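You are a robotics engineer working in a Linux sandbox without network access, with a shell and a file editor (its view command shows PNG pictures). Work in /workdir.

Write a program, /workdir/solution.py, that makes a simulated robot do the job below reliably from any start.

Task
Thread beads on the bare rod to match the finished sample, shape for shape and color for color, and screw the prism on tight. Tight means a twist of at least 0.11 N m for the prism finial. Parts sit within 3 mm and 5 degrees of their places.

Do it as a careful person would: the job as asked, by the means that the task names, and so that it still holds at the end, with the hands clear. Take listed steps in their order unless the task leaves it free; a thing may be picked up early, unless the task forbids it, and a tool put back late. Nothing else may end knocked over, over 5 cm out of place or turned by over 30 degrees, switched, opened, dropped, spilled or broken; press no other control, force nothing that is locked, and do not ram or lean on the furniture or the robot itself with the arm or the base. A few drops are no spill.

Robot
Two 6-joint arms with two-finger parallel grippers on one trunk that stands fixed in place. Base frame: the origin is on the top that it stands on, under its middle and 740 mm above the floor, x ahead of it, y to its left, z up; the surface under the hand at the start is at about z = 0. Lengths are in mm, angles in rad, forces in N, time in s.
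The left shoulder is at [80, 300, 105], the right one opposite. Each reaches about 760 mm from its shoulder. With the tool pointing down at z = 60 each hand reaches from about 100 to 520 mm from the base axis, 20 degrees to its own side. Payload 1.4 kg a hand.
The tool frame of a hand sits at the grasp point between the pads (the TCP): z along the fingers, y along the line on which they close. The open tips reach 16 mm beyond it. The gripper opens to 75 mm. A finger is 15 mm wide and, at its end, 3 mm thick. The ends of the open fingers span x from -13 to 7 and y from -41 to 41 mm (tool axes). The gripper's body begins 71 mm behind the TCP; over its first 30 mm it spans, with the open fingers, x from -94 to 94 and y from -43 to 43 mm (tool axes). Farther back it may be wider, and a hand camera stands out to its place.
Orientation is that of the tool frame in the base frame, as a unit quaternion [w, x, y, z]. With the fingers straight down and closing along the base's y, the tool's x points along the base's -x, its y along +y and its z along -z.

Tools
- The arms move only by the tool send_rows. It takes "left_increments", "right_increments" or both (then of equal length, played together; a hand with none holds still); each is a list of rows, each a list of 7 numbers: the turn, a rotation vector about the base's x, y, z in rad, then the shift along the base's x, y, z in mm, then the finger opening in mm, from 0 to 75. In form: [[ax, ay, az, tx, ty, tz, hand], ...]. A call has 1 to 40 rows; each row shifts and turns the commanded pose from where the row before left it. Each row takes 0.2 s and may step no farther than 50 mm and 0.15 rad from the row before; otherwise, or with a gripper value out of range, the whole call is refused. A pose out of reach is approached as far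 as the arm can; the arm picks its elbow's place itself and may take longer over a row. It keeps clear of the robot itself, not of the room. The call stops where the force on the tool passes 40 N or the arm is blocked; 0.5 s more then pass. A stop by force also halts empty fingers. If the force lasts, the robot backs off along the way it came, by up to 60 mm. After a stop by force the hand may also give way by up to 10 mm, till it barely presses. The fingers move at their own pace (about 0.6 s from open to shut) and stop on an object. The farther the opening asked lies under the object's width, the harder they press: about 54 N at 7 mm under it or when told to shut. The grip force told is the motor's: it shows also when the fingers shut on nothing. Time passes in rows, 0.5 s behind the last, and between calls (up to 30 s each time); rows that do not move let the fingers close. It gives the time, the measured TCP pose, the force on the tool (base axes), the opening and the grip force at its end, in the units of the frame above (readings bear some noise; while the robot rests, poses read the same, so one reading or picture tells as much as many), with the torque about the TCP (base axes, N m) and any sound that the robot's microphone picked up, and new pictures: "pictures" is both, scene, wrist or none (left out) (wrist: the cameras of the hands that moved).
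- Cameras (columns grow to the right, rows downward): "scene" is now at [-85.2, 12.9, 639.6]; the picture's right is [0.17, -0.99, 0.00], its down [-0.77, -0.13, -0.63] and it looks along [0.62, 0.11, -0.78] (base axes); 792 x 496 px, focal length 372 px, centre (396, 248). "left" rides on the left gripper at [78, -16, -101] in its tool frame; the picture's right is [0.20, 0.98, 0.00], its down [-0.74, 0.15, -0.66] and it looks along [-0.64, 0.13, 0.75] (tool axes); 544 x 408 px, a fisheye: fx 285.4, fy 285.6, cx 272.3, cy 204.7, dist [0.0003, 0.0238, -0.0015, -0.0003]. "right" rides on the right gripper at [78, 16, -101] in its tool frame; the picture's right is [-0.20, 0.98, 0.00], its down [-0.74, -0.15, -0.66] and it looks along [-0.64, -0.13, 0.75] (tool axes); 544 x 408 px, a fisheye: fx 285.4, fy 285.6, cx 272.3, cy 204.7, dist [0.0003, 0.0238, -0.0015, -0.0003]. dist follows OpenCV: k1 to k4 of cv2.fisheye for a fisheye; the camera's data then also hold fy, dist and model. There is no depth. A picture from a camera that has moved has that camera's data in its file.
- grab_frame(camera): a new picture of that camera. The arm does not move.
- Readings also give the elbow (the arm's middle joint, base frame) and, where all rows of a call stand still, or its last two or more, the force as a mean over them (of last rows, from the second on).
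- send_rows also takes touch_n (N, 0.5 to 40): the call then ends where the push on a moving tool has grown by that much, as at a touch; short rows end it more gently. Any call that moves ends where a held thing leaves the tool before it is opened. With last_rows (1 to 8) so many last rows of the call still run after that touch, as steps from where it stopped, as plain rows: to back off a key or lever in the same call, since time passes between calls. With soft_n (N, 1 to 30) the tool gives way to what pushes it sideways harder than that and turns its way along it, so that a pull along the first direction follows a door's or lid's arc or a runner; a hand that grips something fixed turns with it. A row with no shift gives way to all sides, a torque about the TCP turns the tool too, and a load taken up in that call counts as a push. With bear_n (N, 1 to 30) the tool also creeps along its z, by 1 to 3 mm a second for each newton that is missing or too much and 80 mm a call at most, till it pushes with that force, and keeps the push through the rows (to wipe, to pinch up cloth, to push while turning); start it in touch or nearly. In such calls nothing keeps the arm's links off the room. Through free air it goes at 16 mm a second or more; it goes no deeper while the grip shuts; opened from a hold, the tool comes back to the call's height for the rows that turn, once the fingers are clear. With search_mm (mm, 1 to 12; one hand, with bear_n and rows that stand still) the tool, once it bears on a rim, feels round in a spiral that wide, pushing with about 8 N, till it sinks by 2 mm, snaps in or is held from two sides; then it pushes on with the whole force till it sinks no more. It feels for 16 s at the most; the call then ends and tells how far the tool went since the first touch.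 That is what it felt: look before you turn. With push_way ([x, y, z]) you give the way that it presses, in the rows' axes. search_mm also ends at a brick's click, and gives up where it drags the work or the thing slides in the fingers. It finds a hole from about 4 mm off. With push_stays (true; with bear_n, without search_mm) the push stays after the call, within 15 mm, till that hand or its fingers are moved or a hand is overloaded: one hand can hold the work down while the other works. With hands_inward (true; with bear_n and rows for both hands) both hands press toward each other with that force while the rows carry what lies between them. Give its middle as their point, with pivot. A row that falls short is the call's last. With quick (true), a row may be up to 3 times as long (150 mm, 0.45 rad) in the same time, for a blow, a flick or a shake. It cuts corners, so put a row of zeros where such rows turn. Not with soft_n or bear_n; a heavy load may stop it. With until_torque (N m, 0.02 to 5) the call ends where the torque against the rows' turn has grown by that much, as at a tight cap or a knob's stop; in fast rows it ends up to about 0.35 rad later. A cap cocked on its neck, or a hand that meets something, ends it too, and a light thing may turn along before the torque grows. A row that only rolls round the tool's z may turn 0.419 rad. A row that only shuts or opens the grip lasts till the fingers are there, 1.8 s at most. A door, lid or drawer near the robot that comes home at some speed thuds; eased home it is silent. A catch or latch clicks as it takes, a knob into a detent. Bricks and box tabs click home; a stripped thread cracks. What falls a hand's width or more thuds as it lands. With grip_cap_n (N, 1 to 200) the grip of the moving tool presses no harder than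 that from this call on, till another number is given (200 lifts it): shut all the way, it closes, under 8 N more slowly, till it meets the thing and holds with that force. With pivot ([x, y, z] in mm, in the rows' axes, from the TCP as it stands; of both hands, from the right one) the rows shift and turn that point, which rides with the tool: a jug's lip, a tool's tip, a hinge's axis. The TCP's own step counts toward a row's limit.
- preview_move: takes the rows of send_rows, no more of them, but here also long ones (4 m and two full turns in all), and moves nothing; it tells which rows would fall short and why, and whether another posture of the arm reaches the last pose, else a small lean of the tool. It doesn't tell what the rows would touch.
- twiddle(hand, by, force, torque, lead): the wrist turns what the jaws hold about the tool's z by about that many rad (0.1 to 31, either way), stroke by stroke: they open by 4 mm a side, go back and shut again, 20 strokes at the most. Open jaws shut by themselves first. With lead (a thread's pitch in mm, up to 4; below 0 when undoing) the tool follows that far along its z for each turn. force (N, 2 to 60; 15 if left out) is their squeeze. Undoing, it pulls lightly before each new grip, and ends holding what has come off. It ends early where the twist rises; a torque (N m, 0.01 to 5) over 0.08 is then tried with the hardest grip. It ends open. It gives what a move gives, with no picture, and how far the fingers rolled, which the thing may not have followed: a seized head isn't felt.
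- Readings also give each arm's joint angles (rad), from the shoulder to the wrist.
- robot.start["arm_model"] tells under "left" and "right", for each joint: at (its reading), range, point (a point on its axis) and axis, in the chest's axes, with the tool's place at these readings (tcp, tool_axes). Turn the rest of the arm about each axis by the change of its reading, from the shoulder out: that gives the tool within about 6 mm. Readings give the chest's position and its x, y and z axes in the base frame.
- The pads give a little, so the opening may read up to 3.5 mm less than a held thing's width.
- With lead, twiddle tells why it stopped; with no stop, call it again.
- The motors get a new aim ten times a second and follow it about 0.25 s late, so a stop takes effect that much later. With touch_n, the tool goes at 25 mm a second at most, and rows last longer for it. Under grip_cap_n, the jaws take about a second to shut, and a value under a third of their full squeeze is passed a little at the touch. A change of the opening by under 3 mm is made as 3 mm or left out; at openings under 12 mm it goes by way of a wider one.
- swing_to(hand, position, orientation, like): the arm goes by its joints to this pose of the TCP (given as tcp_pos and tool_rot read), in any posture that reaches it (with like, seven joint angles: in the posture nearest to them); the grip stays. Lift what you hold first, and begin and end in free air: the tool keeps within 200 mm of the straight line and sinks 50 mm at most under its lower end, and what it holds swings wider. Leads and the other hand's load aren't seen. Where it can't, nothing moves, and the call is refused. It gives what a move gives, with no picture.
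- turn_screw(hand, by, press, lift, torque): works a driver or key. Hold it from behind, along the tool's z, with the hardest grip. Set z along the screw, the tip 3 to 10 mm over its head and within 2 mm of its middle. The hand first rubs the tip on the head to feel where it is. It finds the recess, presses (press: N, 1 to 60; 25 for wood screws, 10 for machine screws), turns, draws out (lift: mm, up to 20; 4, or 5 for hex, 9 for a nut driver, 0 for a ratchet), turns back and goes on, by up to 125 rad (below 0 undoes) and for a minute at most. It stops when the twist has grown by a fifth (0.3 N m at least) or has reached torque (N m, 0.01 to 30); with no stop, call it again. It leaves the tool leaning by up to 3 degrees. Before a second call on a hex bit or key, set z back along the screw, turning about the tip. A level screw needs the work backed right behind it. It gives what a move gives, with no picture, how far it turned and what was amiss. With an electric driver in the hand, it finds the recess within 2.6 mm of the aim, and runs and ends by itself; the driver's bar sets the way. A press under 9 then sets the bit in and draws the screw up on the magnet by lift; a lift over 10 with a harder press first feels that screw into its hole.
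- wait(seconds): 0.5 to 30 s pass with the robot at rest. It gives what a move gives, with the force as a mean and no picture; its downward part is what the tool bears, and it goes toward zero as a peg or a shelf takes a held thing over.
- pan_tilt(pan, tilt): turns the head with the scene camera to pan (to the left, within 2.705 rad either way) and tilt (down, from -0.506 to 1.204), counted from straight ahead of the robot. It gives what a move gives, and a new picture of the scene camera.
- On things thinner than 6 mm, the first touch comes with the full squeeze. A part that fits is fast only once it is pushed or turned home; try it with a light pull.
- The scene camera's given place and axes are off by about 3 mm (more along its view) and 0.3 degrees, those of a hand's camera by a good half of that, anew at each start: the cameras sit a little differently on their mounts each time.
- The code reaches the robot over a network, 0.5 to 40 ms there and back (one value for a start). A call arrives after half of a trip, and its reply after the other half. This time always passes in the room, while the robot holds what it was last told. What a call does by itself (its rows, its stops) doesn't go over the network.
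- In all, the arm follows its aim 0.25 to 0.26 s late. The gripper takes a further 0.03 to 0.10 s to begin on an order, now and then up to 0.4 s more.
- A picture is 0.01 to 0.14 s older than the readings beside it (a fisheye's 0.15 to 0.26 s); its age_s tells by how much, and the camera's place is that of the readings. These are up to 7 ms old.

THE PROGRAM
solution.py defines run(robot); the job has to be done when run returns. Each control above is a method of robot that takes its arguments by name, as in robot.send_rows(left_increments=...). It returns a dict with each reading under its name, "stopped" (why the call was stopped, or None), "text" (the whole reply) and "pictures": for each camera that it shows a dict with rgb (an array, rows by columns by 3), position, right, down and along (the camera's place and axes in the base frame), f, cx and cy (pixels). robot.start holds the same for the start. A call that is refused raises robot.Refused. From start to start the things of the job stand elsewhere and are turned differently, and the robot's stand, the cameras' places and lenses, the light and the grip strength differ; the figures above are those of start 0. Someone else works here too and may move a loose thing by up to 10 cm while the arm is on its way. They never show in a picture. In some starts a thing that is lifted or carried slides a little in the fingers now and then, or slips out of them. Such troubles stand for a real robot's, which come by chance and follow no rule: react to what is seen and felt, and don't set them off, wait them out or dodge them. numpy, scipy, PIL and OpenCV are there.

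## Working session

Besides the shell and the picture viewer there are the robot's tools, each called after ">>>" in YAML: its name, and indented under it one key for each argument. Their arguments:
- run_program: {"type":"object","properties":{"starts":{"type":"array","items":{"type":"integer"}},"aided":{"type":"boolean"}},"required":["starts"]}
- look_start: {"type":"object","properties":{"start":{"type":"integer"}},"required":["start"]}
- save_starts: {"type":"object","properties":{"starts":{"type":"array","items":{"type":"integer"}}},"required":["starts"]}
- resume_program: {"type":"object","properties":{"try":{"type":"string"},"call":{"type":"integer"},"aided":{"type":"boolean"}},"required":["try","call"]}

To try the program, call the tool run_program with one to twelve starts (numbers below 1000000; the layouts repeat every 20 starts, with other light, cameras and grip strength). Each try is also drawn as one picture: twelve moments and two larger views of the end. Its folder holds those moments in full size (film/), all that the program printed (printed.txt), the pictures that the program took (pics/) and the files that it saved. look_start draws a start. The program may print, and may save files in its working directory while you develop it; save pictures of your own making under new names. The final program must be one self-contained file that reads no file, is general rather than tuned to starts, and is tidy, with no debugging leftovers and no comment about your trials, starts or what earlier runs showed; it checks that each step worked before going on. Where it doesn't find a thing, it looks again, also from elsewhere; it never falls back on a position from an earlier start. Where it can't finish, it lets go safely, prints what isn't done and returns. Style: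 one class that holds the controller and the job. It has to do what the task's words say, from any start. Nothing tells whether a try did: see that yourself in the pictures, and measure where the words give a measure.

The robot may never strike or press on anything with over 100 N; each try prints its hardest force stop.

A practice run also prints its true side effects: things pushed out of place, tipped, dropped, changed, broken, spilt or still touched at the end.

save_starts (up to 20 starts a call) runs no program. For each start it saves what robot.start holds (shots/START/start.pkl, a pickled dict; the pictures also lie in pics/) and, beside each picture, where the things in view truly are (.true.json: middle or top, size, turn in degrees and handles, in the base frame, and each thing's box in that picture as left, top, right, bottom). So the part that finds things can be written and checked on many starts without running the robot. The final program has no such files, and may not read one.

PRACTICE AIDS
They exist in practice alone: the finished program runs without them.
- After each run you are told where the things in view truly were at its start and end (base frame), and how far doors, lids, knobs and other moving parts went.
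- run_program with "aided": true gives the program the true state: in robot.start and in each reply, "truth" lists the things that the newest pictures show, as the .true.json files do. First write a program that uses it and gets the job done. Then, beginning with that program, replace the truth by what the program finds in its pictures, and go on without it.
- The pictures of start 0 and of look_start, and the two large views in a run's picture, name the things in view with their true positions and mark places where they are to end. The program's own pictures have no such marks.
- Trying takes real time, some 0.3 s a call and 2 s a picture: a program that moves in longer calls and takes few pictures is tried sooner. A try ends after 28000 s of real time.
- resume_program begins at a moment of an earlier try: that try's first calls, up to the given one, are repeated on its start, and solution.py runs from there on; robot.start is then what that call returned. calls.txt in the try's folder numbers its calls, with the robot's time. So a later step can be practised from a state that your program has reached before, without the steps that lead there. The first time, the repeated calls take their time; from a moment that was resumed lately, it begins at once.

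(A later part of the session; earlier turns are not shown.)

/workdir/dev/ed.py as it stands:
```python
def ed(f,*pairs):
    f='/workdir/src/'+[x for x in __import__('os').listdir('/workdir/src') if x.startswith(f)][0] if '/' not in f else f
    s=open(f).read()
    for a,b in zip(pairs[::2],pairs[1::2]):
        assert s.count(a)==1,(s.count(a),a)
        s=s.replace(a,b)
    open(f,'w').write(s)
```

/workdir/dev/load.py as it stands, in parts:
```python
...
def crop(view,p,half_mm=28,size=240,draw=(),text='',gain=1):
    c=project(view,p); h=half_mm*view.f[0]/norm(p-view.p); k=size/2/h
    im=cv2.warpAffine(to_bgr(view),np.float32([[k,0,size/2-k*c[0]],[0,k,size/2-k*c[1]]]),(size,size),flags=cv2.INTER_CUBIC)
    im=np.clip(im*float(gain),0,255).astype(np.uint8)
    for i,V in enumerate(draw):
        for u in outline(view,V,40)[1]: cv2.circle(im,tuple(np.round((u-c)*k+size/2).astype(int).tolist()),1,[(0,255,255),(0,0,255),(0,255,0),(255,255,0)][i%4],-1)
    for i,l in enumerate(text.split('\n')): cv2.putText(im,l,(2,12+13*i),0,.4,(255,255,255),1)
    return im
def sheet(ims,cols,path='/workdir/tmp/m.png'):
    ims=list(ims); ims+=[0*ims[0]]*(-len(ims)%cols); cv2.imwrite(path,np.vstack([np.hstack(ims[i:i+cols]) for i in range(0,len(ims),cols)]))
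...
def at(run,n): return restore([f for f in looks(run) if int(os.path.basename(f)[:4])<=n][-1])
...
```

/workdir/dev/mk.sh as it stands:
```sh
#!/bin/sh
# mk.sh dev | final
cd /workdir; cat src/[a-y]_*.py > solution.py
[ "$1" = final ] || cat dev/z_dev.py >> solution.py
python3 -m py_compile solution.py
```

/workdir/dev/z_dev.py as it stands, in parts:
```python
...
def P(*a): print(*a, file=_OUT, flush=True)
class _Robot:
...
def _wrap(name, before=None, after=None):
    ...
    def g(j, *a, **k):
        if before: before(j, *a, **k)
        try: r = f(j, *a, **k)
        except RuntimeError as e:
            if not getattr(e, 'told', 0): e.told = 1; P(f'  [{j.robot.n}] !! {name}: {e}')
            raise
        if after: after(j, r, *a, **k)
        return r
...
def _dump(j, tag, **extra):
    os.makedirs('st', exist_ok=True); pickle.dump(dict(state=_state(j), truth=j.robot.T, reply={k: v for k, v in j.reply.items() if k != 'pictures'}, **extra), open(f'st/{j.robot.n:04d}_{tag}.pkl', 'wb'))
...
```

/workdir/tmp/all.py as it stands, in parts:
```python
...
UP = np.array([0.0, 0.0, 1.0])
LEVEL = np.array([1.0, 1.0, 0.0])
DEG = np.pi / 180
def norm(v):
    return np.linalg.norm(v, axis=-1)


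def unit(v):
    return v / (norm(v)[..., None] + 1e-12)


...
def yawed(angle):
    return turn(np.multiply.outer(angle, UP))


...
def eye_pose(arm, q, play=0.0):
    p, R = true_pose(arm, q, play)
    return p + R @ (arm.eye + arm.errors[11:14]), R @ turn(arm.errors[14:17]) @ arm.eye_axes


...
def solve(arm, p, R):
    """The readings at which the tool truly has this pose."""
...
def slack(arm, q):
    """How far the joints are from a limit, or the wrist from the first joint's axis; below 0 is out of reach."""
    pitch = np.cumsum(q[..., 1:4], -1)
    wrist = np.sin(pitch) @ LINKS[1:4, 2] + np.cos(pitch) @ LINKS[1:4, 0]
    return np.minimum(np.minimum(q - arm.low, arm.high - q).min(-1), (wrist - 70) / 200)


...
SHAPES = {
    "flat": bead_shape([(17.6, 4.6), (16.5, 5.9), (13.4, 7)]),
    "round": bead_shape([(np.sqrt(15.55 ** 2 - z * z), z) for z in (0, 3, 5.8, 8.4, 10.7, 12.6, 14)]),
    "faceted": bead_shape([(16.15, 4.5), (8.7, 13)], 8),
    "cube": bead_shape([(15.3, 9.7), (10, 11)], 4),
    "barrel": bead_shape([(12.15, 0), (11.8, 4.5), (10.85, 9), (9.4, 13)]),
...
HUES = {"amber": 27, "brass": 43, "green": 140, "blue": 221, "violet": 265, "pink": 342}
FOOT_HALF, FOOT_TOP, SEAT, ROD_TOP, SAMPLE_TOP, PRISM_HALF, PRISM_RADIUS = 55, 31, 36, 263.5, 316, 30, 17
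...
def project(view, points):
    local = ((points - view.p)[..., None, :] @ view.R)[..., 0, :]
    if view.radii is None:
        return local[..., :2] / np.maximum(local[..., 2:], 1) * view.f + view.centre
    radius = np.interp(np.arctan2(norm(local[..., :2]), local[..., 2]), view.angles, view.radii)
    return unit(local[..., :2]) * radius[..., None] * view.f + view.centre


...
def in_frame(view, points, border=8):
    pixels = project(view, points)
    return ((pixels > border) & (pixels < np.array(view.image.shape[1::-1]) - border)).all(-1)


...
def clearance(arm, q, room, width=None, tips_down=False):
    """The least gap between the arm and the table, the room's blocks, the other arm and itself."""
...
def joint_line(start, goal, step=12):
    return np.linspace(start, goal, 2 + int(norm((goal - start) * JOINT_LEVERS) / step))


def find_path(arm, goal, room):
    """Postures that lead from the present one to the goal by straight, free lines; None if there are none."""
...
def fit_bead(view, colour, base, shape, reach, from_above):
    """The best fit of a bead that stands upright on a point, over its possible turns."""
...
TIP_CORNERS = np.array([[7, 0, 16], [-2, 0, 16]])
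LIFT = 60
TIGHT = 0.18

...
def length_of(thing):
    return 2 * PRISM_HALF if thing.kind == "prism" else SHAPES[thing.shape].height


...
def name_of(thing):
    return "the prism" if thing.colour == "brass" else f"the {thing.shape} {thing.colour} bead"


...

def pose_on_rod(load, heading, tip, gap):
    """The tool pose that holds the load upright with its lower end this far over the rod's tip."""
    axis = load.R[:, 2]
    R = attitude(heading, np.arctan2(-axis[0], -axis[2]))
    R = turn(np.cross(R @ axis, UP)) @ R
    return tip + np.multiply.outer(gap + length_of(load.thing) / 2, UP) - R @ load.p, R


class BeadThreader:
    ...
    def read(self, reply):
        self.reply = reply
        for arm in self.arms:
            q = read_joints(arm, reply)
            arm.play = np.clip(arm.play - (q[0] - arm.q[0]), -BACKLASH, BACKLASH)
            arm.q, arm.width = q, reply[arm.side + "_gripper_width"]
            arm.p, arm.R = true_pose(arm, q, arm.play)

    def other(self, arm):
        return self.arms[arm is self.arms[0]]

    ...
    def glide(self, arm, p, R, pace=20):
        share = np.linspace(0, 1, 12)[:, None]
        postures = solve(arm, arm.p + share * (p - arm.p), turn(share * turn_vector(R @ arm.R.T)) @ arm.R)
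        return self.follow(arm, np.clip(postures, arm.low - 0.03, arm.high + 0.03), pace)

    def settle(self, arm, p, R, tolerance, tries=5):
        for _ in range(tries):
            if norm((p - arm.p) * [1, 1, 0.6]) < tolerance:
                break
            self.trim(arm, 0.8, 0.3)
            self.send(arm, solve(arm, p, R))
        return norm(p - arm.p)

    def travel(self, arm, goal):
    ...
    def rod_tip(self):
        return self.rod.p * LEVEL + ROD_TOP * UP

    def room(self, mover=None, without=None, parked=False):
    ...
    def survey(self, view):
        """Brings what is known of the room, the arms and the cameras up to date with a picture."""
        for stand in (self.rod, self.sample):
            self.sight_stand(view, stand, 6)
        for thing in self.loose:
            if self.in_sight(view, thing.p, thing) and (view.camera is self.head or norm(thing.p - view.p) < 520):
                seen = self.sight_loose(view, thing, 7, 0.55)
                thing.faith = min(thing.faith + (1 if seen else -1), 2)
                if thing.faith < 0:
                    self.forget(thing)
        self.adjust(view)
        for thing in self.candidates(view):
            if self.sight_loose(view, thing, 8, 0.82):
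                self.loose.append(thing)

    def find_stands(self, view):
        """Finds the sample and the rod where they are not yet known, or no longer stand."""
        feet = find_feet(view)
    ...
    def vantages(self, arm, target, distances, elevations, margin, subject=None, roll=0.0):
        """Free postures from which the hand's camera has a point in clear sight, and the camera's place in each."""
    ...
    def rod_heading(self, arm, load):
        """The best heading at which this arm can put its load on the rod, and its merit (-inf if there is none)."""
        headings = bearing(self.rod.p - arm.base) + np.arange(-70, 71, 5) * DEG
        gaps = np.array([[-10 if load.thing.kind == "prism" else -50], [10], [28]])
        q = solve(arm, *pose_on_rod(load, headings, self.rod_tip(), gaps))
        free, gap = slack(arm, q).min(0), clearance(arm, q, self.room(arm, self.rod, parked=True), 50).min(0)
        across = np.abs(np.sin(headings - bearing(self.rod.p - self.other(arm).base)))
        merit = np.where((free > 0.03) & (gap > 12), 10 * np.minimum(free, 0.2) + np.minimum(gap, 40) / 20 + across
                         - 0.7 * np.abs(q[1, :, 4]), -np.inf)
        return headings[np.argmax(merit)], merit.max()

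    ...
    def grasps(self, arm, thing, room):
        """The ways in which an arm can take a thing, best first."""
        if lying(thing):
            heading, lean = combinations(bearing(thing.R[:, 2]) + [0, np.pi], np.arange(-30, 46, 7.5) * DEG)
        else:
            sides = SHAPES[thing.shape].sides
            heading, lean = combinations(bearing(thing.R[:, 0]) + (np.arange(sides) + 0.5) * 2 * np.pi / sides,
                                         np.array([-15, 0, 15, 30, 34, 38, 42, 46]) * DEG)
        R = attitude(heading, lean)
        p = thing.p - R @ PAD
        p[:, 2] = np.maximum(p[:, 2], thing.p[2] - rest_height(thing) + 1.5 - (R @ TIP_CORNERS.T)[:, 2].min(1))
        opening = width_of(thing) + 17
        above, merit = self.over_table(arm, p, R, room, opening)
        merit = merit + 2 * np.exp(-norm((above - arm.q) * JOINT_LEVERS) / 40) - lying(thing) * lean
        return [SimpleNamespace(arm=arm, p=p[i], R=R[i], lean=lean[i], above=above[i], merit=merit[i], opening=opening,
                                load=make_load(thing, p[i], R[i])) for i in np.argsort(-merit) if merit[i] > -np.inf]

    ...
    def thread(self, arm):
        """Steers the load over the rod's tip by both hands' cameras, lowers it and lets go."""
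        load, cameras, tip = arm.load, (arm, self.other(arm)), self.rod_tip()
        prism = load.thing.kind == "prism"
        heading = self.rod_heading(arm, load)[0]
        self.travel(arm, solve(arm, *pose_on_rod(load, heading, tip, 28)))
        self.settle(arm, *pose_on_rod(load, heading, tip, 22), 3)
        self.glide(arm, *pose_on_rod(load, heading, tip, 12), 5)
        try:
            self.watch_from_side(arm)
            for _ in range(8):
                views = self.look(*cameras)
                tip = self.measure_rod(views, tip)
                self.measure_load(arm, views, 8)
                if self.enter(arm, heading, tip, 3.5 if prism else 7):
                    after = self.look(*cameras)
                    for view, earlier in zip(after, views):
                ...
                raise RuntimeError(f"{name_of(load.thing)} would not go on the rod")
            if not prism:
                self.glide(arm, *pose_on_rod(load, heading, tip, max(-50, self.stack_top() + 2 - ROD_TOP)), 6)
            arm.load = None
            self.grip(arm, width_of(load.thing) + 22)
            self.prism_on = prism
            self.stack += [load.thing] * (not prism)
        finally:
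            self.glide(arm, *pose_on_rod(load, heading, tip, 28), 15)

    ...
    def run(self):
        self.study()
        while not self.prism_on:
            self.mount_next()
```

```bash
cd /workdir && python3 - <<'E'
exec(open('dev/ed.py').read())
ed('f_','''                self.loose.append(thing)

    def find_stands''','''                self.loose.append(thing)
                self.clutter = [other for other in self.clutter if norm(thing.p[:2] - other[:2]) > 30]

    def find_stands''',
'''def pose_on_rod(load, heading, tip, gap):
    """The tool pose that holds the load upright with its lower end this far over the rod's tip."""
''','''def pose_on_rod(load, heading, tip, gap):
    """The tool pose that holds the load upright, its lower end this far over the rod's tip; high up it draws back."""
''','''    return tip + np.multiply.outer(gap + length_of(load.thing) / 2, UP) - R @ load.p, R
''','''    back = np.maximum(gap - HOVER, 0)[..., None] * 1.5 * yawed(heading)[..., 0]
    return tip + np.multiply.outer(gap + length_of(load.thing) / 2, UP) - back - R @ load.p, R
''','LIFT = 60\n','LIFT, HOVER, CLEAR = 60, 10, 28\n')
ed('g_','[[-10 if load.thing.kind == "prism" else -50], [10], [28]]','[[-10 if load.thing.kind == "prism" else -50], [HOVER], [CLEAR]]','(free > 0.03) & (gap > 12)','(free > 0.01) & (gap > 12)',
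'np.array([-15, 0, 15, 30, 34, 38, 42, 46])','np.array([-30, -15, 0, 15, 30, 34, 38, 42, 45, 47])',
'''        self.travel(arm, solve(arm, *pose_on_rod(load, heading, tip, 28)))
        self.settle(arm, *pose_on_rod(load, heading, tip, 22), 3)
        self.glide(arm, *pose_on_rod(load, heading, tip, 12), 5)
''','''        self.travel(arm, solve(arm, *pose_on_rod(load, heading, tip, CLEAR)))
        self.settle(arm, *pose_on_rod(load, heading, tip, CLEAR), 3)
        self.glide(arm, *pose_on_rod(load, heading, tip, HOVER), 5)
''','''                self.glide(arm, *pose_on_rod(load, heading, tip, 12), 5)
''','''                self.glide(arm, *pose_on_rod(load, heading, tip, HOVER), 5)
''','pose_on_rod(load, heading, tip, 28), 15)','pose_on_rod(load, heading, tip, CLEAR), 15)')
E
cat > dev/hooks.py <<'E'
def _n(j): return f'[{j.robot.n}]'
_wrap('approach', after=lambda j, g: P(_n(j), 'APPROACH', name_of(g.load.thing), g.load.thing.p, g.arm.side, 'lean', round(g.lean / DEG), 'merit', round(g.merit, 1), 'relay' * g.load.relayed))
_wrap('settle', after=lambda j, r, arm, p, *a: P(_n(j), '  settle', arm.p - p))
_wrap('take', after=lambda j, r, g: P(_n(j), 'TAKEN width', g.arm.width, g.arm.load.p))
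_wrap('put_down', after=lambda j, r, a: P(_n(j), 'PUT', j.loose[-1].p))
_wrap('measure_rod', after=lambda j, r, views, tip: P(_n(j), '  rod', r, r - tip, [v.shift for v in views]))
_wrap('measure_load', after=lambda j, r, arm, *a: P(_n(j), '  load', arm.load.p, (arm.R @ arm.load.R[:, 2]) / DEG * LEVEL, 'end', r))
_wrap('enter', after=lambda j, r, arm, h, tip, d: P(_n(j), 'ENTER', r, arm.p - pose_on_rod(arm.load, h, tip, 0)[0], 'h', round(h / DEG)))
for _f in ('thread', 'mount_next', 'travel', 'send', 'plan_grasp', 'overview', 'watch_from_side'): _wrap(_f)
_wrap('mount_next', after=lambda j, r: (P(_n(j), 'MOUNTED', len(j.stack)), _dump(j, 'mark')))
def main(r):
    BeadThreader(r).run()
E
sh dev/mk.sh dev
```

```text
(no output)
```

>>> run_program:
  starts: [0,1,13]
  aided: true

```text
start 0: the program ran to its end; ended at 695 s after 354 calls; force stops 0; side effects: none; picture: runs/017_start0/film.png
truly, at the start (base frame, mm): marble foot middle [257.0, 44.0, 132.0], turned -72.0 degrees; flat onyx bead middle [380.0, 85.0, 7.0], turned 124.0 degrees; round amethyst bead middle [120.0, 86.0, 14.0], turned 9.0 degrees; flat moonstone bead middle [227.0, -191.0, 7.0], turned 5.0 degrees; faceted lapis bead middle [334.0, 191.0, 13.0], turned -133.0 degrees; cube amber bead middle [313.0, 325.0, 11.0], turned -66.0 degrees; barrel jade bead middle [412.0, 11.0, 13.0], turned -16.0 degrees; flat moonstone bead middle [362.0, 396.0, 7.0], turned -143.0 degrees; round rose quartz bead middle [305.0, -187.0, 14.0], turned 129.0 degrees; cube lapis bead middle [409.0, 184.0, 11.0], turned 44.0 degrees; faceted amethyst bead middle [474.0, -91.0, 13.0], turned -76.0 degrees; prism finial middle [144.0, 17.0, 17.0], turned -102.0 degrees; square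 post middle [342.0, -420.0, 14.0], turned 4.0 degrees; medium ring cone middle [262.0, -355.0, 34.0], turned -90.0 degrees; bangle bar middle [422.0, -460.0, 23.0], turned -88.0 degrees; barrel amber bead middle [273.0, 189.0, 13.0], turned -53.0 degrees
truly, at the end (base frame, mm): marble foot middle [257.0, 44.0, 132.0], turned -72.0 degrees; flat onyx bead middle [257.0, 44.0, 43.0], turned 127.0 degrees; round amethyst bead middle [257.0, 44.0, 64.0], turned 55.0 degrees; flat moonstone bead middle [227.0, -191.0, 7.0], turned 5.0 degrees; faceted lapis bead middle [257.0, 43.0, 105.0], turned -175.0 degrees; cube amber bead middle [257.0, 44.0, 128.0], turned -88.0 degrees; barrel jade bead middle [257.0, 44.0, 152.0], turned 17.0 degrees; flat moonstone bead middle [256.0, 44.0, 85.0], turned 148.0 degrees; round rose quartz bead middle [305.0, -187.0, 14.0], turned 129.0 degrees; cube lapis bead middle [409.0, 184.0, 11.0], turned 44.0 degrees; faceted amethyst bead middle [474.0, -91.0, 13.0], turned -76.0 degrees; prism finial middle [144.0, 17.0, 17.0], turned -102.0 degrees; round jade bead middle [354.0, -68.0, 14.0], turned -154.0 degrees; barrel amber bead middle [273.0, 189.0, 13.0], turned -53.0 degrees; finished sample middle [553.0, 89.0, 158.0], turned -80.0 degrees
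The sample, from the bottom: the flat black bead, the faceted violet bead, the flat white bead, the faceted blue bead, the cube amber bead, the barrel green bead, the flat white bead, the round pink bead, the cube blue bead, the faceted violet bead
Trying again: the left arm found no free way.
Trying again: the left arm found no free way.
Trying again: the left arm found no free way.
Trying again: the left arm found no free way.
ne 1332, in mount_next
    self.overview()
    ~~~~~~~~~~~~~^^
  File "solution.py", line 1366, in g
    try: r = f(j, *a, **k)
             ~^^^^^^^^^^^^
  File "solution.py", line 971, in overview
    self.park(*self.arms)
    ~~~~~~~~~^^^^^^^^^^^^
  File "solution.py", line 806, in park
    self.travel(arm, arm.parked)
    ~~~~~~~~~~~^^^^^^^^^^^^^^^^^
  File "solution.py", line 1366, in g
    try: r = f(j, *a, **k)
             ~^^^^^^^^^^^^
  File "solution.py", line 802, in travel
    raise RuntimeError(f"the {arm.side} arm found no free way")
RuntimeError: the left arm found no free way

start 1: the program ran to its end; ended at 431 s after 237 calls; force stops 0; side effects: none; picture: runs/017_start1/film.png
truly, at the start (base frame, mm): marble foot middle [320.0, 7.0, 132.0], turned 105.0 degrees; flat onyx bead middle [90.0, -16.0, 7.0], turned 111.0 degrees; round amethyst bead middle [444.0, -17.0, 14.0], turned -84.0 degrees; flat moonstone bead middle [152.0, -75.0, 7.0], turned 88.0 degrees; faceted lapis bead middle [327.0, 127.0, 13.0], turned -99.0 degrees; cube amber bead middle [178.0, 270.0, 11.0], turned 0.0 degrees; barrel jade bead middle [501.0, -88.0, 13.0], turned 143.0 degrees; flat moonstone bead middle [188.0, 65.0, 7.0], turned 52.0 degrees; round rose quartz bead middle [207.0, -68.0, 14.0], turned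 -72.0 degrees; cube lapis bead middle [229.0, 235.0, 11.0], turned 100.0 degrees; faceted amethyst bead middle [336.0, -185.0, 13.0], turned -52.0 degrees; prism finial middle [269.0, -212.0, 17.0], turned 91.0 degrees; medium ring cone middle [262.0, -405.0, 34.0], turned -90.0 degrees; round jade bead middle [354.0, -118.0, 14.0], turned -154.0 degrees; square post middle [342.0, -470.0, 14.0], turned 4.0 degrees; barrel amber bead middle [273.0, 139.0, 13.0], turned -53.0 degrees
truly, at the end (base frame, mm): marble foot middle [320.0, 7.0, 132.0], turned 105.0 degrees; flat onyx bead middle [320.0, 7.0, 43.0], turned -117.0 degrees; round amethyst bead middle [320.0, 7.0, 64.0], turned -127.0 degrees; flat moonstone bead middle [320.0, 7.0, 85.0], turned 121.0 degrees; faceted lapis bead middle [320.0, 6.0, 105.0], turned -117.0 degrees; cube amber bead middle [178.0, 270.0, 11.0], turned 0.0 degrees; barrel jade bead middle [501.0, -88.0, 13.0], turned 143.0 degrees; flat moonstone bead middle [188.0, 65.0, 7.0], turned 52.0 degrees; round rose quartz bead middle [207.0, -68.0, 14.0], turned -72.0 degrees; cube lapis bead middle [229.0, 235.0, 11.0], turned 100.0 degrees; faceted amethyst bead middle [336.0, -185.0, 13.0], turned -52.0 degrees; prism finial middle [269.0, -212.0, 17.0], turned 91.0 degrees; tall ring cone middle [192.0, -510.0, 42.0], turned -90.0 degrees; short ring cone middle [262.0, -540.0, 26.0], turned -90.0 degrees; short ring cone middle [267.0, -472.0, 26.0], turned -90.0 degrees; medium ring cone middle [192.0, -440.0, 34.0], turned -90.0 degrees
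The sample, from the bottom: the flat black bead, the faceted violet bead, the flat white bead, the faceted blue bead, the cube amber bead, the barrel green bead, the flat white bead, the round pink bead, the cube blue bead, the faceted violet bead
Trying again: no hand can get at the cube amber bead.
Trying again: no hand can get at the cube amber bead.
Trying again: no hand can get at the cube amber bead.
Trying again: no hand can get at the cube amber bead.
Trying again: no hand can get at the cube amber bead.
Trying again: no hand can get at the cube amber bead.
Trying again: no hand can get at the cube amber bead.
Trying again: no hand can get at the cube amber bead.
Trying again: no hand can get at the cube amber bead.
Trying again: no hand can get at the cube amber bead.
Traceback (most recent call last):
  File "solution.py", line 1392, in run
    try: main(r)
         ~~~~^^^
  File "<string>", line 12, in main
  File "solution.py", line 1338, in run
    self.mount_next()
    ~~~~~~~~~~~~~~~^^
  File "solution.py", line 1366, in g
    try: r = f(j, *a, **k)
             ~^^^^^^^^^^^^
  File "solution.py", line 1366, in g
    try: r = f(j, *a, **k)
             ~^^^^^^^^^^^^
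  File "solution.py", line 1333, in mount_next
    raise RuntimeError("the next piece could not be put on")
RuntimeError: the next piece could not be put on

start 13: the program ran to its end; ended at 2141 s after 766 calls; force stops 0; side effects: none; picture: runs/017_start13/film.png
truly, at the start (base frame, mm): marble foot middle [347.0, 4.0, 132.0], turned -68.0 degrees; flat onyx bead middle [185.0, 51.0, 7.0], turned -51.0 degrees; round amethyst bead middle [236.0, 133.0, 14.0], turned -32.0 degrees; flat moonstone bead middle [205.0, -130.0, 7.0], turned 59.0 degrees; faceted lapis bead middle [475.0, 82.0, 13.0], turned 167.0 degrees; cube amber bead middle [468.0, 145.0, 11.0], turned 53.0 degrees; barrel jade bead middle [245.0, -38.0, 13.0], turned -10.0 degrees; flat moonstone bead middle [364.0, 210.0, 7.0], turned -98.0 degrees; round rose quartz bead middle [119.0, -13.0, 14.0], turned 101.0 degrees; cube lapis bead middle [136.0, 197.0, 11.0], turned 31.0 degrees; faceted amethyst bead middle [539.0, -73.0, 13.0], turned -84.0 degrees; prism finial middle [130.0, -163.0, 17.0], turned -85.0 degrees; medium ring cone middle [312.0, -405.0, 34.0], turned -90.0 degrees; barrel amber bead middle [323.0, 139.0, 13.0], turned -53.0 degrees; square post middle [392.0, -470.0, 14.0], turned 4.0 degrees; round jade bead middle [404.0, -118.0, 14.0], turned -154.0 degrees
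truly, at the end (base frame, mm): marble foot middle [347.0, 4.0, 132.0], turned -68.0 degrees; flat onyx bead middle [198.0, 72.0, 17.0], turned -111.0 degrees; round amethyst bead middle [236.0, 133.0, 14.0], turned -32.0 degrees; flat moonstone bead middle [205.0, -130.0, 7.0], turned 59.0 degrees; faceted lapis bead middle [475.0, 82.0, 13.0], turned 167.0 degrees; cube amber bead middle [468.0, 145.0, 11.0], turned 53.0 degrees; barrel jade bead middle [245.0, -38.0, 13.0], turned -10.0 degrees; flat moonstone bead middle [364.0, 210.0, 7.0], turned -98.0 degrees; round rose quartz bead middle [119.0, -13.0, 14.0], turned 101.0 degrees; cube lapis bead middle [136.0, 197.0, 11.0], turned 31.0 degrees; faceted amethyst bead middle [539.0, -73.0, 13.0], turned -84.0 degrees; prism finial middle [130.0, -163.0, 17.0], turned -85.0 degrees; tall ring cone middle [242.0, -510.0, 42.0], turned -90.0 degrees; short ring cone middle [312.0, -540.0, 26.0], turned -90.0 degrees; medium ring cone middle [242.0, -440.0, 34.0], turned -90.0 degrees; short ring cone middle [317.0, -472.0, 26.0], turned -90.0 degrees
The sample, from the bottom: the flat black bead, the round violet bead, the flat white bead, the faceted blue bead, the cube amber bead, the barrel green bead, the flat white bead, the round pink bead, the cube blue bead, the faceted violet bead
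Trying again: the flat black bead left the fingers.
Trying again: the next piece was not found.
Trying again: the next piece was not found.
Trying again: the next piece was not found.
Trying again: the next piece was not found.
Trying again: the next piece was not found.
Trying again: the next piece was not found.
Trying again: the next piece was not found.
Trying again: the next piece was not found.
Trying again: the next piece was not found.
Traceback (most recent call last):
  File "solution.py", line 1392, in run
    try: main(r)
         ~~~~^^^
  File "<string>", line 12, in main
  File "solution.py", line 1338, in run
    self.mount_next()
    ~~~~~~~~~~~~~~~^^
  File "solution.py", line 1366, in g
    try: r = f(j, *a, **k)
             ~^^^^^^^^^^^^
  File "solution.py", line 1366, in g
    try: r = f(j, *a, **k)
             ~^^^^^^^^^^^^
  File "solution.py", line 1333, in mount_next
    raise RuntimeError("the next piece could not be put on")
RuntimeError: the next piece could not be put on
```

```bash
cd /workdir; grep -v survey runs/017_start0/out.txt | cut -c1-200 | grep -v '^  File\|^    ' | head -150; echo; sed -n '/^pattern/,$p' runs/017_start13/out.txt | cut -c1-200 | head -24
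```

```text
pattern [('black', 'flat', 0.47), ('violet', 'faceted', 0.1), ('white', 'flat', 0.29), ('blue', 'faceted', 0.29), ('amber', 'cube', 0.43), ('green', 'barrel', 0.36), ('white', 'flat', 0.39), ('pink', 
loose [('white', 'flat', [360.0, 399.0], 2), ('white', 'flat', [225.0, -189.0], 2), ('black', 'flat', [378.0, 87.0], 2), ('amber', 'cube', [311.0, 327.0], 2), ('amber', 'barrel', [271.0, 191.0], 2), (
[76] APPROACH the flat black bead [378.   86.9   7. ] right lean 42 merit 13.2 
[78]   settle [ 0.1 -0.2 -0. ]
[79]   settle [0.3 0.5 0.8]
[81]   settle [ 0.   0.1 -1.3]
[83] TAKEN width 33.3 [ 3.  -0.   9.9]
[84]   settle [ 1.3 -0.4 -1.8]
[89]   rod [255.6  45.3 263.9] [ 0.4 -0.1  0.4] [array([-0.4, -0.4,  0.3]), array([0., 0., 2.])]
[89]   load [ 1.7 -0.3 11. ] [-0.7 -1.5  0. ] end [255.5  44.4 274.5]
[90]   settle [ 0.3  0.1 -0. ]
[95] ENTER True [ 0.  -0.5 -7.7] h 61
[98]   load [ 1.5 -0.4 11.4] [0.1 0.1 0. ] end [255.8  44.9 254.9]
  [100] TEXT ['heard: thud']
[105] MOUNTED 1
[108] APPROACH the round violet bead [118.1  88.2  14. ] right lean 42 merit 13.8 
[110]   settle [-0.5  0.2  0.5]
[111]   settle [-0.5  0.   0.3]
[112]   settle [-0.1  0.6  0.2]
[114] TAKEN width 29.7 [-0.5 -0.   6.5]
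[115]   settle [-0.9  1.5 -0.3]
  [116] !! travel: the left arm found no free way
[123]   settle [-1.2 -1.   0. ]
[126] PUT [ 392.2 -136.1   14. ]
[132] APPROACH the round violet bead [ 392.1 -135.5   14. ] right lean 42 merit 13.9 
[134]   settle [0.2 0.9 0.3]
[135]   settle [-0.   0.6 -0.8]
[137]   settle [-0.   0.7 -0.8]
[139] TAKEN width 29.4 [-1.5 -0.   6.4]
[141]   settle [ 0.4 -0.4  0.9]
[146]   rod [255.6  46.6 263.2] [ 0.7  1.2 -0.3] [array([-0.2, -0.2,  0.2]), array([-0.,  0.,  1.])]
[146]   load [-2.2 -0.2  8.3] [ 0.3 -0.3  0. ] end [255.3  45.1 274.2]
[147]   settle [ 0.5 -0.3 -0. ]
[152] ENTER True [ 0.1 -0.2 -8.6] h 61
[155]   load [-2.4 -0.3  9.1] [0.6 0.4 0. ] end [255.9  46.7 254.3]
  [157] TEXT ['heard: thud']
[162] MOUNTED 2
[165] APPROACH the flat white bead [359.  397.3   7. ] left lean 42 merit 13.8 
[166]   settle [-0.1  1.9  0.2]
[168]   settle [-0.2  0.3 -0.4]
[171]   settle [-0.1 -0.  -1.1]
[173] TAKEN width 33.5 [ 2.9 -0.  10.8]
[174]   settle [2.3 1.2 1.1]
[179]   rod [255.9  45.6 263.3] [ 1.   0.4 -0.2] [array([-0.3,  0.3,  0.7]), array([ 0. ,  0. , -0.6])]
[179]   load [ 2.   0.7 10.3] [ 1.9 -1.6  0. ] end [255.9  47.4 275.6]
[181]   settle [-0.4  0.1 -0.3]
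[186] ENTER True [-0.1  0.  -7.4] h -53
[189]   load [ 1.6  0.7 10.8] [ 0.3 -1.2  0. ] end [256.1  45.3 255.6]
  [191] TEXT ['heard: thud']
[196] MOUNTED 3
[199] APPROACH the faceted blue bead [332.  193.3  13. ] left lean 38 merit 13.2 
[201]   settle [-0.4 -0.3  0.2]
[202]   settle [-0.4 -0.3  2.3]
[204]   settle [-0.4 -0.2 -0.2]
[206] TAKEN width 30.0 [-0.3  0.   7.1]
[208]   settle [ 0.2 -0.9  0.5]
[213]   rod [256.1  45.6 263.6] [1.1 0.3 0.1] [array([-0.4,  0.4,  0.8]), array([ 0. ,  0. , -0.6])]
[213]   load [-0.4  0.2  6.9] [ 0.1 -0.4  0. ] end [254.   45.6 275.7]
[220]   settle [ 0.2 -0.3 -0.2]
[225] ENTER True [ 0.  -0.  -7.6] h -53
[228]   load [-0.4  0.2  6.9] [-0.2 -0.1  0. ] end [256.1  45.6 256.1]
  [230] TEXT ['heard: thud']
[235] MOUNTED 4
[238] APPROACH the cube amber bead [310.7 326.5  11. ] left lean 38 merit 12.8 
[239]   settle [0.3 1.1 2.6]
[240]   settle [ 0.7 -0.2  2.2]
[242]   settle [ 0.1 -0.4  0.6]
[244] TAKEN width 21.3 [0.9 0.  8.4]
[245]   settle [-0.2  1.  -0.4]
[250]   rod [255.3  45.4 263.6] [0.3 0.1 0.1] [array([-0.4,  0.4,  0.7]), array([-0.1, -0.1, -0.2])]
[250]   load [0.1 0.3 8.4] [0.3 0.6 0. ] end [254.3  47.2 276.1]
[253]   settle [0.3 0.2 0.1]
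[257] ENTER True [ 0.3  0.3 -7.1] h -53
[260]   load [0.1 0.3 8.5] [0.2 0.2 0. ] end [255.6  45.6 256.4]
  [262] TEXT ['heard: thud']
[267] MOUNTED 5
[270] APPROACH the barrel green bead [410.4  12.1  13. ] right lean 42 merit 14.4 
[273]   settle [0.6 0.1 0.9]
[275]   settle [ 0.4 -0.2 -0.1]
[277]   settle [ 0.3 -0.3 -1.1]
[279] TAKEN width 23.8 [-1.1  0.   5.5]
[280]   settle [ 1.6  0.4 -4. ]
  [281] !! travel: the left arm found no free way
[288]   settle [ 0.5 -1.2 -0.3]
[291] PUT [378.5  41.2  13. ]
[297] APPROACH the barrel green bead [380.1  42.2  13. ] right lean 42 merit 14.3 
[299]   settle [ 0.7 -0.1 -0.1]
[301]   settle [ 0.4 -0.6 -0.8]
[302]   settle [-0.1 -0.5 -0.9]
[304] TAKEN width 23.9 [-0.3  0.   6.4]
[306]   settle [ 0.3 -0.1  1.1]
  [307] !! travel: the left arm found no free way
[314]   settle [ 0.4 -1.3 -1. ]
[317] PUT [226.4 275.9  13. ]
[324] APPROACH the barrel green bead [227.1 276.9  13. ] right lean 42 merit 14.5 
[326]   settle [1.  0.1 0.2]
[327]   settle [ 0.9 -0.5 -1. ]
[329]   settle [ 0.4  0.3 -0.2]
[331] TAKEN width 23.0 [0.4 0.  5.1]
[333]   settle [-0.3 -0.3 -0.5]
[338]   rod [255.6  45.9 263.6] [0.4 0.7 0.1] [array([-0.1, -0.2,  0. ]), array([-0. ,  0. ,  0.2])]
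[338]   load [-0.8 -0.4  6.5] [ 0.2 -0.   0. ] end [254.8  41.3 274.4]
[343]   settle [ 0.4 -0.1  0.3]
[348] ENTER True [ 0.1  0.2 -8.1] h 61
[351]   load [-0.7 -0.4  6.4] [ 0.1 -0.   0. ] end [255.6  45.9 255.4]
  [354] !! travel: the left arm found no free way
  [354] !! travel: the left arm found no free way
Traceback (most recent call last):
RuntimeError: the left arm found no free way

calls 354 real 511 cpu 64

pattern [('black', 'flat', 0.39), ('violet', 'round', 0.11), ('white', 'flat', 0.37), ('blue', 'faceted', 0.44), ('amber', 'cube', 0.44), ('green', 'barrel', 0.43), ('white', 'flat', 0.44), ('pink', '
loose [('white', 'flat', [360.0, 210.0], 2), ('white', 'flat', [202.0, -130.0], 2), ('black', 'flat', [182.0, 51.0], 2), ('amber', 'cube', [465.0, 145.0], 2), ('amber', 'barrel', [320.0, 139.0], 2), (
[76] t=149 survey right eye [127. -64. 104.] n=9 res [1.1 0.4 0.4] med 0.28 loose 13 former 0
[76] APPROACH the flat black bead [182.1  51.1   7. ] right lean 42 merit 14.1 
[78]   settle [-0.4  1.2  0.2]
[79]   settle [ 0.1 -0.7 -1. ]
[80]   settle [0.5 0.3 0.4]
[82] TAKEN width 33.8 [ 2.6  0.  10.2]
  [83] TEXT ['stopped in row 6 (right hand): the held thing left the tool; the commanded pose is now the measured one']
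  [83] !! send: the flat black bead left the fingers
[86] t=169 survey scene eye [-91.  -0. 635.] n=14 res [1.  0.7 0.3] med 0.15 loose 12 former 1
[90] t=179 survey left eye [399. 110. 207.] n=3 res [0. 0. 0.] med 0.00 loose 12 former 4
[94] t=192 survey right eye [335. -78. 235.] n=5 res [0.3 0.3 0.2] med 0.24 loose 12 former 4
[98] t=204 survey left eye [415. 142. 254.] n=1 res [0.7] med 0.67 loose 12 former 4
[102] t=215 survey left eye [312. 110. 245.] n=7 res [0.5 0.3 0.3] med 0.27 loose 12 former 4
[106] t=230 survey right eye [204.  79. 208.] n=8 res [0.4 0.4 0.3] med 0.32 loose 12 former 4
[109] t=239 survey right eye [305. -99. 232.] n=3 res [0.4 0.2 0.2] med 0.20 loose 12 former 4
[113] t=253 survey left eye [235. -25. 226.] n=4 res [0.5 0.3 0.2] med 0.25 loose 12 former 4
[116] t=260 survey left eye [323. 389. 239.] n=3 res [0.6 0.2 0.2] med 0.20 loose 12 former 4
[120] t=271 survey right eye [ 326. -354.  234.] n=0 res [] med 0.00 loose 12 former 4
[124] t=281 survey left eye [407. 172. 216.] n=3 res [0. 0. 0.] med 0.00 loose 12 former 7
[128] t=293 survey right eye [367. -90. 225.] n=5 res [0.3 0.2 0. ] med 0.00 loose 12 former 7
[131] t=297 survey right eye [ 413. -139.  200.] n=3 res [0.4 0.3 0.3] med 0.33 loose 12 former 7
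[135] t=310 survey left eye [355.  64. 250.] n=2 res [1.3 1. ] med 1.17 loose 12 former 7
```

```bash
cd /workdir && cat > tmp/v2.py <<'E'
exec(open('dev/load.py').read())
L=pickle.load(open('runs/017_start0/log.pkl','rb'))
j,_=at('017_start0',351)
for i in range(351,354): j.read(L[i][2]); print(L[i][0],list(L[i][1]),j.arms[0].q,j.arms[1].q)
a=j.arms[0]; j.arms[1].load=None; room=j.room(a)
print(clearance(a,np.array([a.q,a.parked]),room),slack(a,a.q),a.p,eye_pose(a,a.q)[0], j.arms[1].p)
print(clearance(a,joint_line(a.q,a.parked),room).round())
print(find_path(a,a.parked,room), find_path(j.arms[1],j.arms[1].parked,j.room(j.arms[1])))
j,_=at('017_start0',108)
for i in range(108,116): j.read(L[i][2])
a=j.arms[0]; tip=j.rod_tip(); holder=j.arms[1]
q,eyes=j.vantages(a,tip,(170,400),(2,18),25,j.rod)
along = unit((eyes - tip) * LEVEL) @ unit((eye_pose(holder, holder.q)[0] - tip) * LEVEL)
for i in np.argsort(norm(eyes - tip) + 300 * (along - 0.15) ** 2)[:6]:
    print(q[i],eyes[i],clearance(a,q[i],j.room(a)),find_path(a,q[i],j.room(a)) is not None, clearance(a,joint_line(q[i],a.q),j.room(a)).round()[:30])
ims=[]
for run in('017_start0','017_start1'):
    for n in(34,67):
        j,(v,)=at(run,n); s=j.sample
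        b=s.p*LEVEL+(SEAT+14)*UP
        for sh in('round','faceted'):
            f=fit_bead(v,'violet',b,sh,3,False); print('  ',sh,f.match,f.score,f.swell,f.p-b,project(v,b+7.5*UP))
            ims.append(crop(v,b+14*UP,25,300,[SHAPES[sh].vertices+b+SHAPES[sh].height/2*UP,SHAPES[sh].vertices@f.R.T+f.p],gain=2))
sheet(ims,4)
E
python3 tmp/v2.py
```

```text
send_rows ['right_increments'] [-1.73 -0.54  1.75  1.22 -1.16 -0.88] [ 1.08  0.01  1.52  0.84  0.05 -0.03]
send_rows ['right_increments', 'grip_cap_n'] [-1.73 -0.54  1.75  1.22 -1.16 -0.88] [ 1.08  0.01  1.52  0.84  0.05 -0.03]
send_rows ['right_increments'] [-1.73 -0.54  1.75  1.22 -1.16 -0.88] [ 1.09  0.05  1.12  1.18  0.05 -0.02]
[ 37.13 121.79] 0.17251786893737342 [171.43 104.55 317.73] [ 58.2  140.36 279.76] [240.09  19.61 311.9 ]
[ 37.  34.  30.  25.  20.  16.  12.   8.   5.   2.  -0.  -2.  -3.  -3.  -3.  -2.   0.   3.   6.  10.  14.  19.  24.  29.  34.  40.  46.  49.  50.  51.  52.  53.  55.  57.  59.  62.  64.
  68.  71.  74.  78.  82.  86.  90.  95. 100. 104. 109. 114. 118. 118. 119. 119. 119. 119. 119. 119. 119. 119. 119. 119. 119. 119. 119. 120. 120. 120. 120. 120. 120. 120. 120. 120. 120.
 120. 120. 120. 120. 120. 121. 121. 121. 121. 121. 121. 121. 121. 121. 121. 121. 121. 121. 121. 121. 121. 121. 121. 121. 122. 122. 122. 122. 122. 122. 122. 122.]
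None [array([-1.3, -0.2,  1.4,  0.8,  0. ,  0. ])]
[-1.39 -0.67  1.82  0.95 -0.71 -0.42] [ 81.99 166.6  284.13] 30.37974177595649 False [30. 27. 22. 18. 14. 11.  8.  5.  3.  2.  2.  2.  3.  4.  7. 10. 13. 17. 21. 26. 30. 34. 38. 43. 48. 54. 59. 65. 71. 77.]
[-1.48 -0.52  1.67  1.21 -0.81 -0.7 ] [ 60.39 150.17 289.63] 26.24630230729082 True [ 26.  23.  19.  16.  12.   8.   5.   1.  -3.  -6.  -9. -10. -11. -11.  -9.  -7.  -4.   0.   5.  10.  15.  19.  23.  28.  33.  38.  44.  50.  56.  59.]
[-1.42 -0.55  1.67  1.15 -0.73 -0.57] [ 68.73 161.04 298.12] 28.51677331629898 False [29. 24. 19. 14. 10.  6.  3.  0. -2. -4. -5. -5. -4. -2.  0.  3.  7. 11. 16. 19. 23. 27. 31. 36. 42. 47. 53. 59. 65. 71.]
[-1.67 -0.64  1.82  1.09 -1.05 -0.7 ] [ 59.21 156.09 272.17] 42.56108510571224 True [43. 39. 37. 34. 32. 29. 25. 21. 17. 14. 11.  9.  7.  5.  3.  2.  2.  2.  3.  5.  7. 10. 13. 17. 21. 26. 30. 34. 38. 43.]
[-1.07 -0.79  1.93  0.76 -0.29 -0.13] [112.63 187.75 279.19] 26.061314178790468 False [ 26.  22.  18.  15.  13.  11.  11.  11.  13.  15.  18.  21.  24.  27.  32.  36.  41.  46.  52.  58.  64.  69.  75.  81.  87.  94. 100. 107. 111. 111.]
[-1.52 -0.44  1.54  1.34 -0.85 -0.79] [ 53.92 145.4  306.17] 28.532990120054606 True [ 29.  24.  19.  14.   9.   5.   1.  -3.  -7.  -9. -11. -12. -13. -12. -10.  -8.  -5.  -1.   3.   5.   9.  12.  16.  21.  26.  31.  37.  43.  49.  55.]
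   round 0.704415637498335 0.47946369814531037 0.018679197366607607 [-3.28 -1.46 11.19] [260.43  44.06]
   faceted 0.7513770944767857 0.5790315837577744 0.17771713223657304 [-3.86 -0.92 11.69] [260.43  44.06]
   round 0.7473859186991634 0.5960927795172701 0.1814342435809395 [-2.03 -0.07 13.72] [277.7   12.09]
   faceted 0.6564684234890328 0.4663848933252924 0.1974302513280164 [-1.58  0.25 14.09] [277.7   12.09]
   round 0.7593342834097706 0.5889616542954792 0.09308394209114121 [-1.02  0.66 12.73] [256.65  51.22]
   faceted 0.7090662085268995 0.4856541742095938 0.11493286576041913 [-0.92  0.12 12.57] [256.65  51.22]
   round 0.642557118397364 0.4627144043164237 0.014219536676697628 [-0.54 -0.9  14.74] [282.08  28.31]
   faceted 0.7276757706938395 0.5374366599744639 -0.021478375380865715 [ 0.37 -0.9  14.68] [282.08  28.31]
```

View /workdir/tmp/m.png

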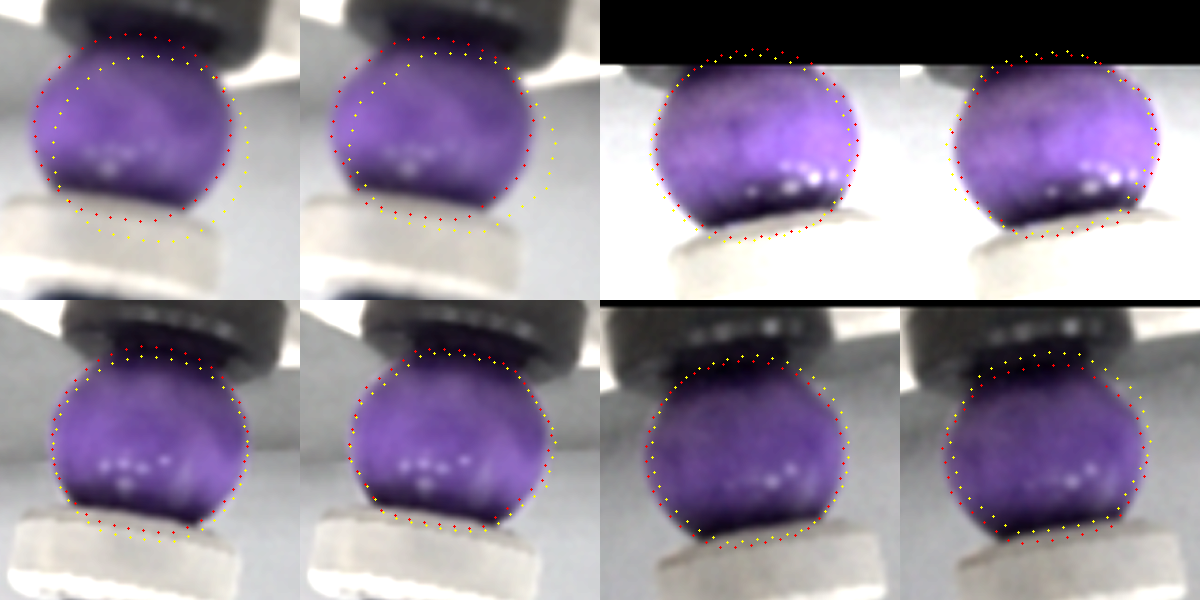

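```bash
cd /workdir && cat > tmp/v3.py <<'E'
exec(open('dev/load.py').read())
PAT=[('black','flat'),('violet','round'),('white','flat'),('blue','faceted'),('amber','cube'),('green','barrel'),('white','flat'),('pink','round'),('blue','cube'),('violet','faceted')]
for run in('016_start0','016_start13','017_start1'):
    V=[at(run,n) for n in(34,37,67,70)]; s=V[-1][0].sample; V=[v[1][0] for v in V]; z=SEAT
    for c,sh in PAT:
        b=s.p*LEVEL+z*UP; z+=SHAPES[sh].height
        if c not in HUES: continue
        out=[]
        for v in V:
            if not in_frame(v,b+7*UP,15): out.append('    -     '); continue
            m=[]
            for col in(c,None):
                sc={k:fit_bead(v,col,b,k,3,False).score for k in SHAPES}; m.append(sc[sh]-max(x for k,x in sc.items() if k!=sh))
            out.append('%5.2f %5.2f'%tuple(m))
        print(run,c[:4],sh[:4],' | '.join(out))
E
python3 tmp/v3.py
```

```text
016_start0 viol roun  0.01  0.09 |     -      |     -      |     -     
016_start0 blue face  0.13  0.44 |     -      |  0.01  0.22 |     -     
016_start0 ambe cube  0.37  0.42 |     -      |  0.35  0.43 |     -     
016_start0 gree barr  0.36  0.29 |  0.37  0.45 |  0.33  0.27 |     -     
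016_start0 pink roun  0.09 -0.02 |  0.28  0.20 |  0.14  0.06 |  0.35  0.39
016_start0 blue cube  0.00  0.08 |  0.45  0.37 |  0.18  0.10 |  0.35  0.38
016_start0 viol face  0.12  0.12 |  0.16  0.26 |  0.13  0.11 |  0.27  0.07
016_start13 viol roun  0.16  0.17 |     -      |     -      |     -     
016_start13 blue face  0.52  0.51 |     -      |  0.45  0.49 |     -     
016_start13 ambe cube  0.31  0.45 |     -      |  0.33  0.35 |     -     
016_start13 gree barr  0.48  0.29 |  0.40  0.32 |  0.37  0.28 |  0.44  0.42
016_start13 pink roun  0.07  0.11 |  0.38  0.38 |  0.15  0.04 |  0.39  0.36
016_start13 blue cube -0.00  0.12 |  0.45  0.46 |  0.11  0.08 |  0.47  0.39
016_start13 viol face -0.02 -0.13 |  0.34  0.18 |  0.28  0.24 |  0.32  0.07
017_start1 viol roun  0.10  0.22 |     -      | -0.07  0.20 |     -     
017_start1 blue face  0.39  0.46 |     -      |  0.31  0.31 |     -     
017_start1 ambe cube  0.29  0.35 |     -      |  0.34  0.28 |     -     
017_start1 gree barr  0.45  0.10 |  0.48  0.28 |  0.32  0.23 |  0.43  0.29
017_start1 pink roun  0.16  0.09 |  0.38  0.28 |  0.08  0.14 |  0.30  0.32
017_start1 blue cube  0.02  0.09 |  0.41  0.37 | -0.02 -0.05 |  0.41  0.31
017_start1 viol face  0.07  0.29 |  0.40  0.30 |  0.13  0.26 |  0.42  0.39
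```

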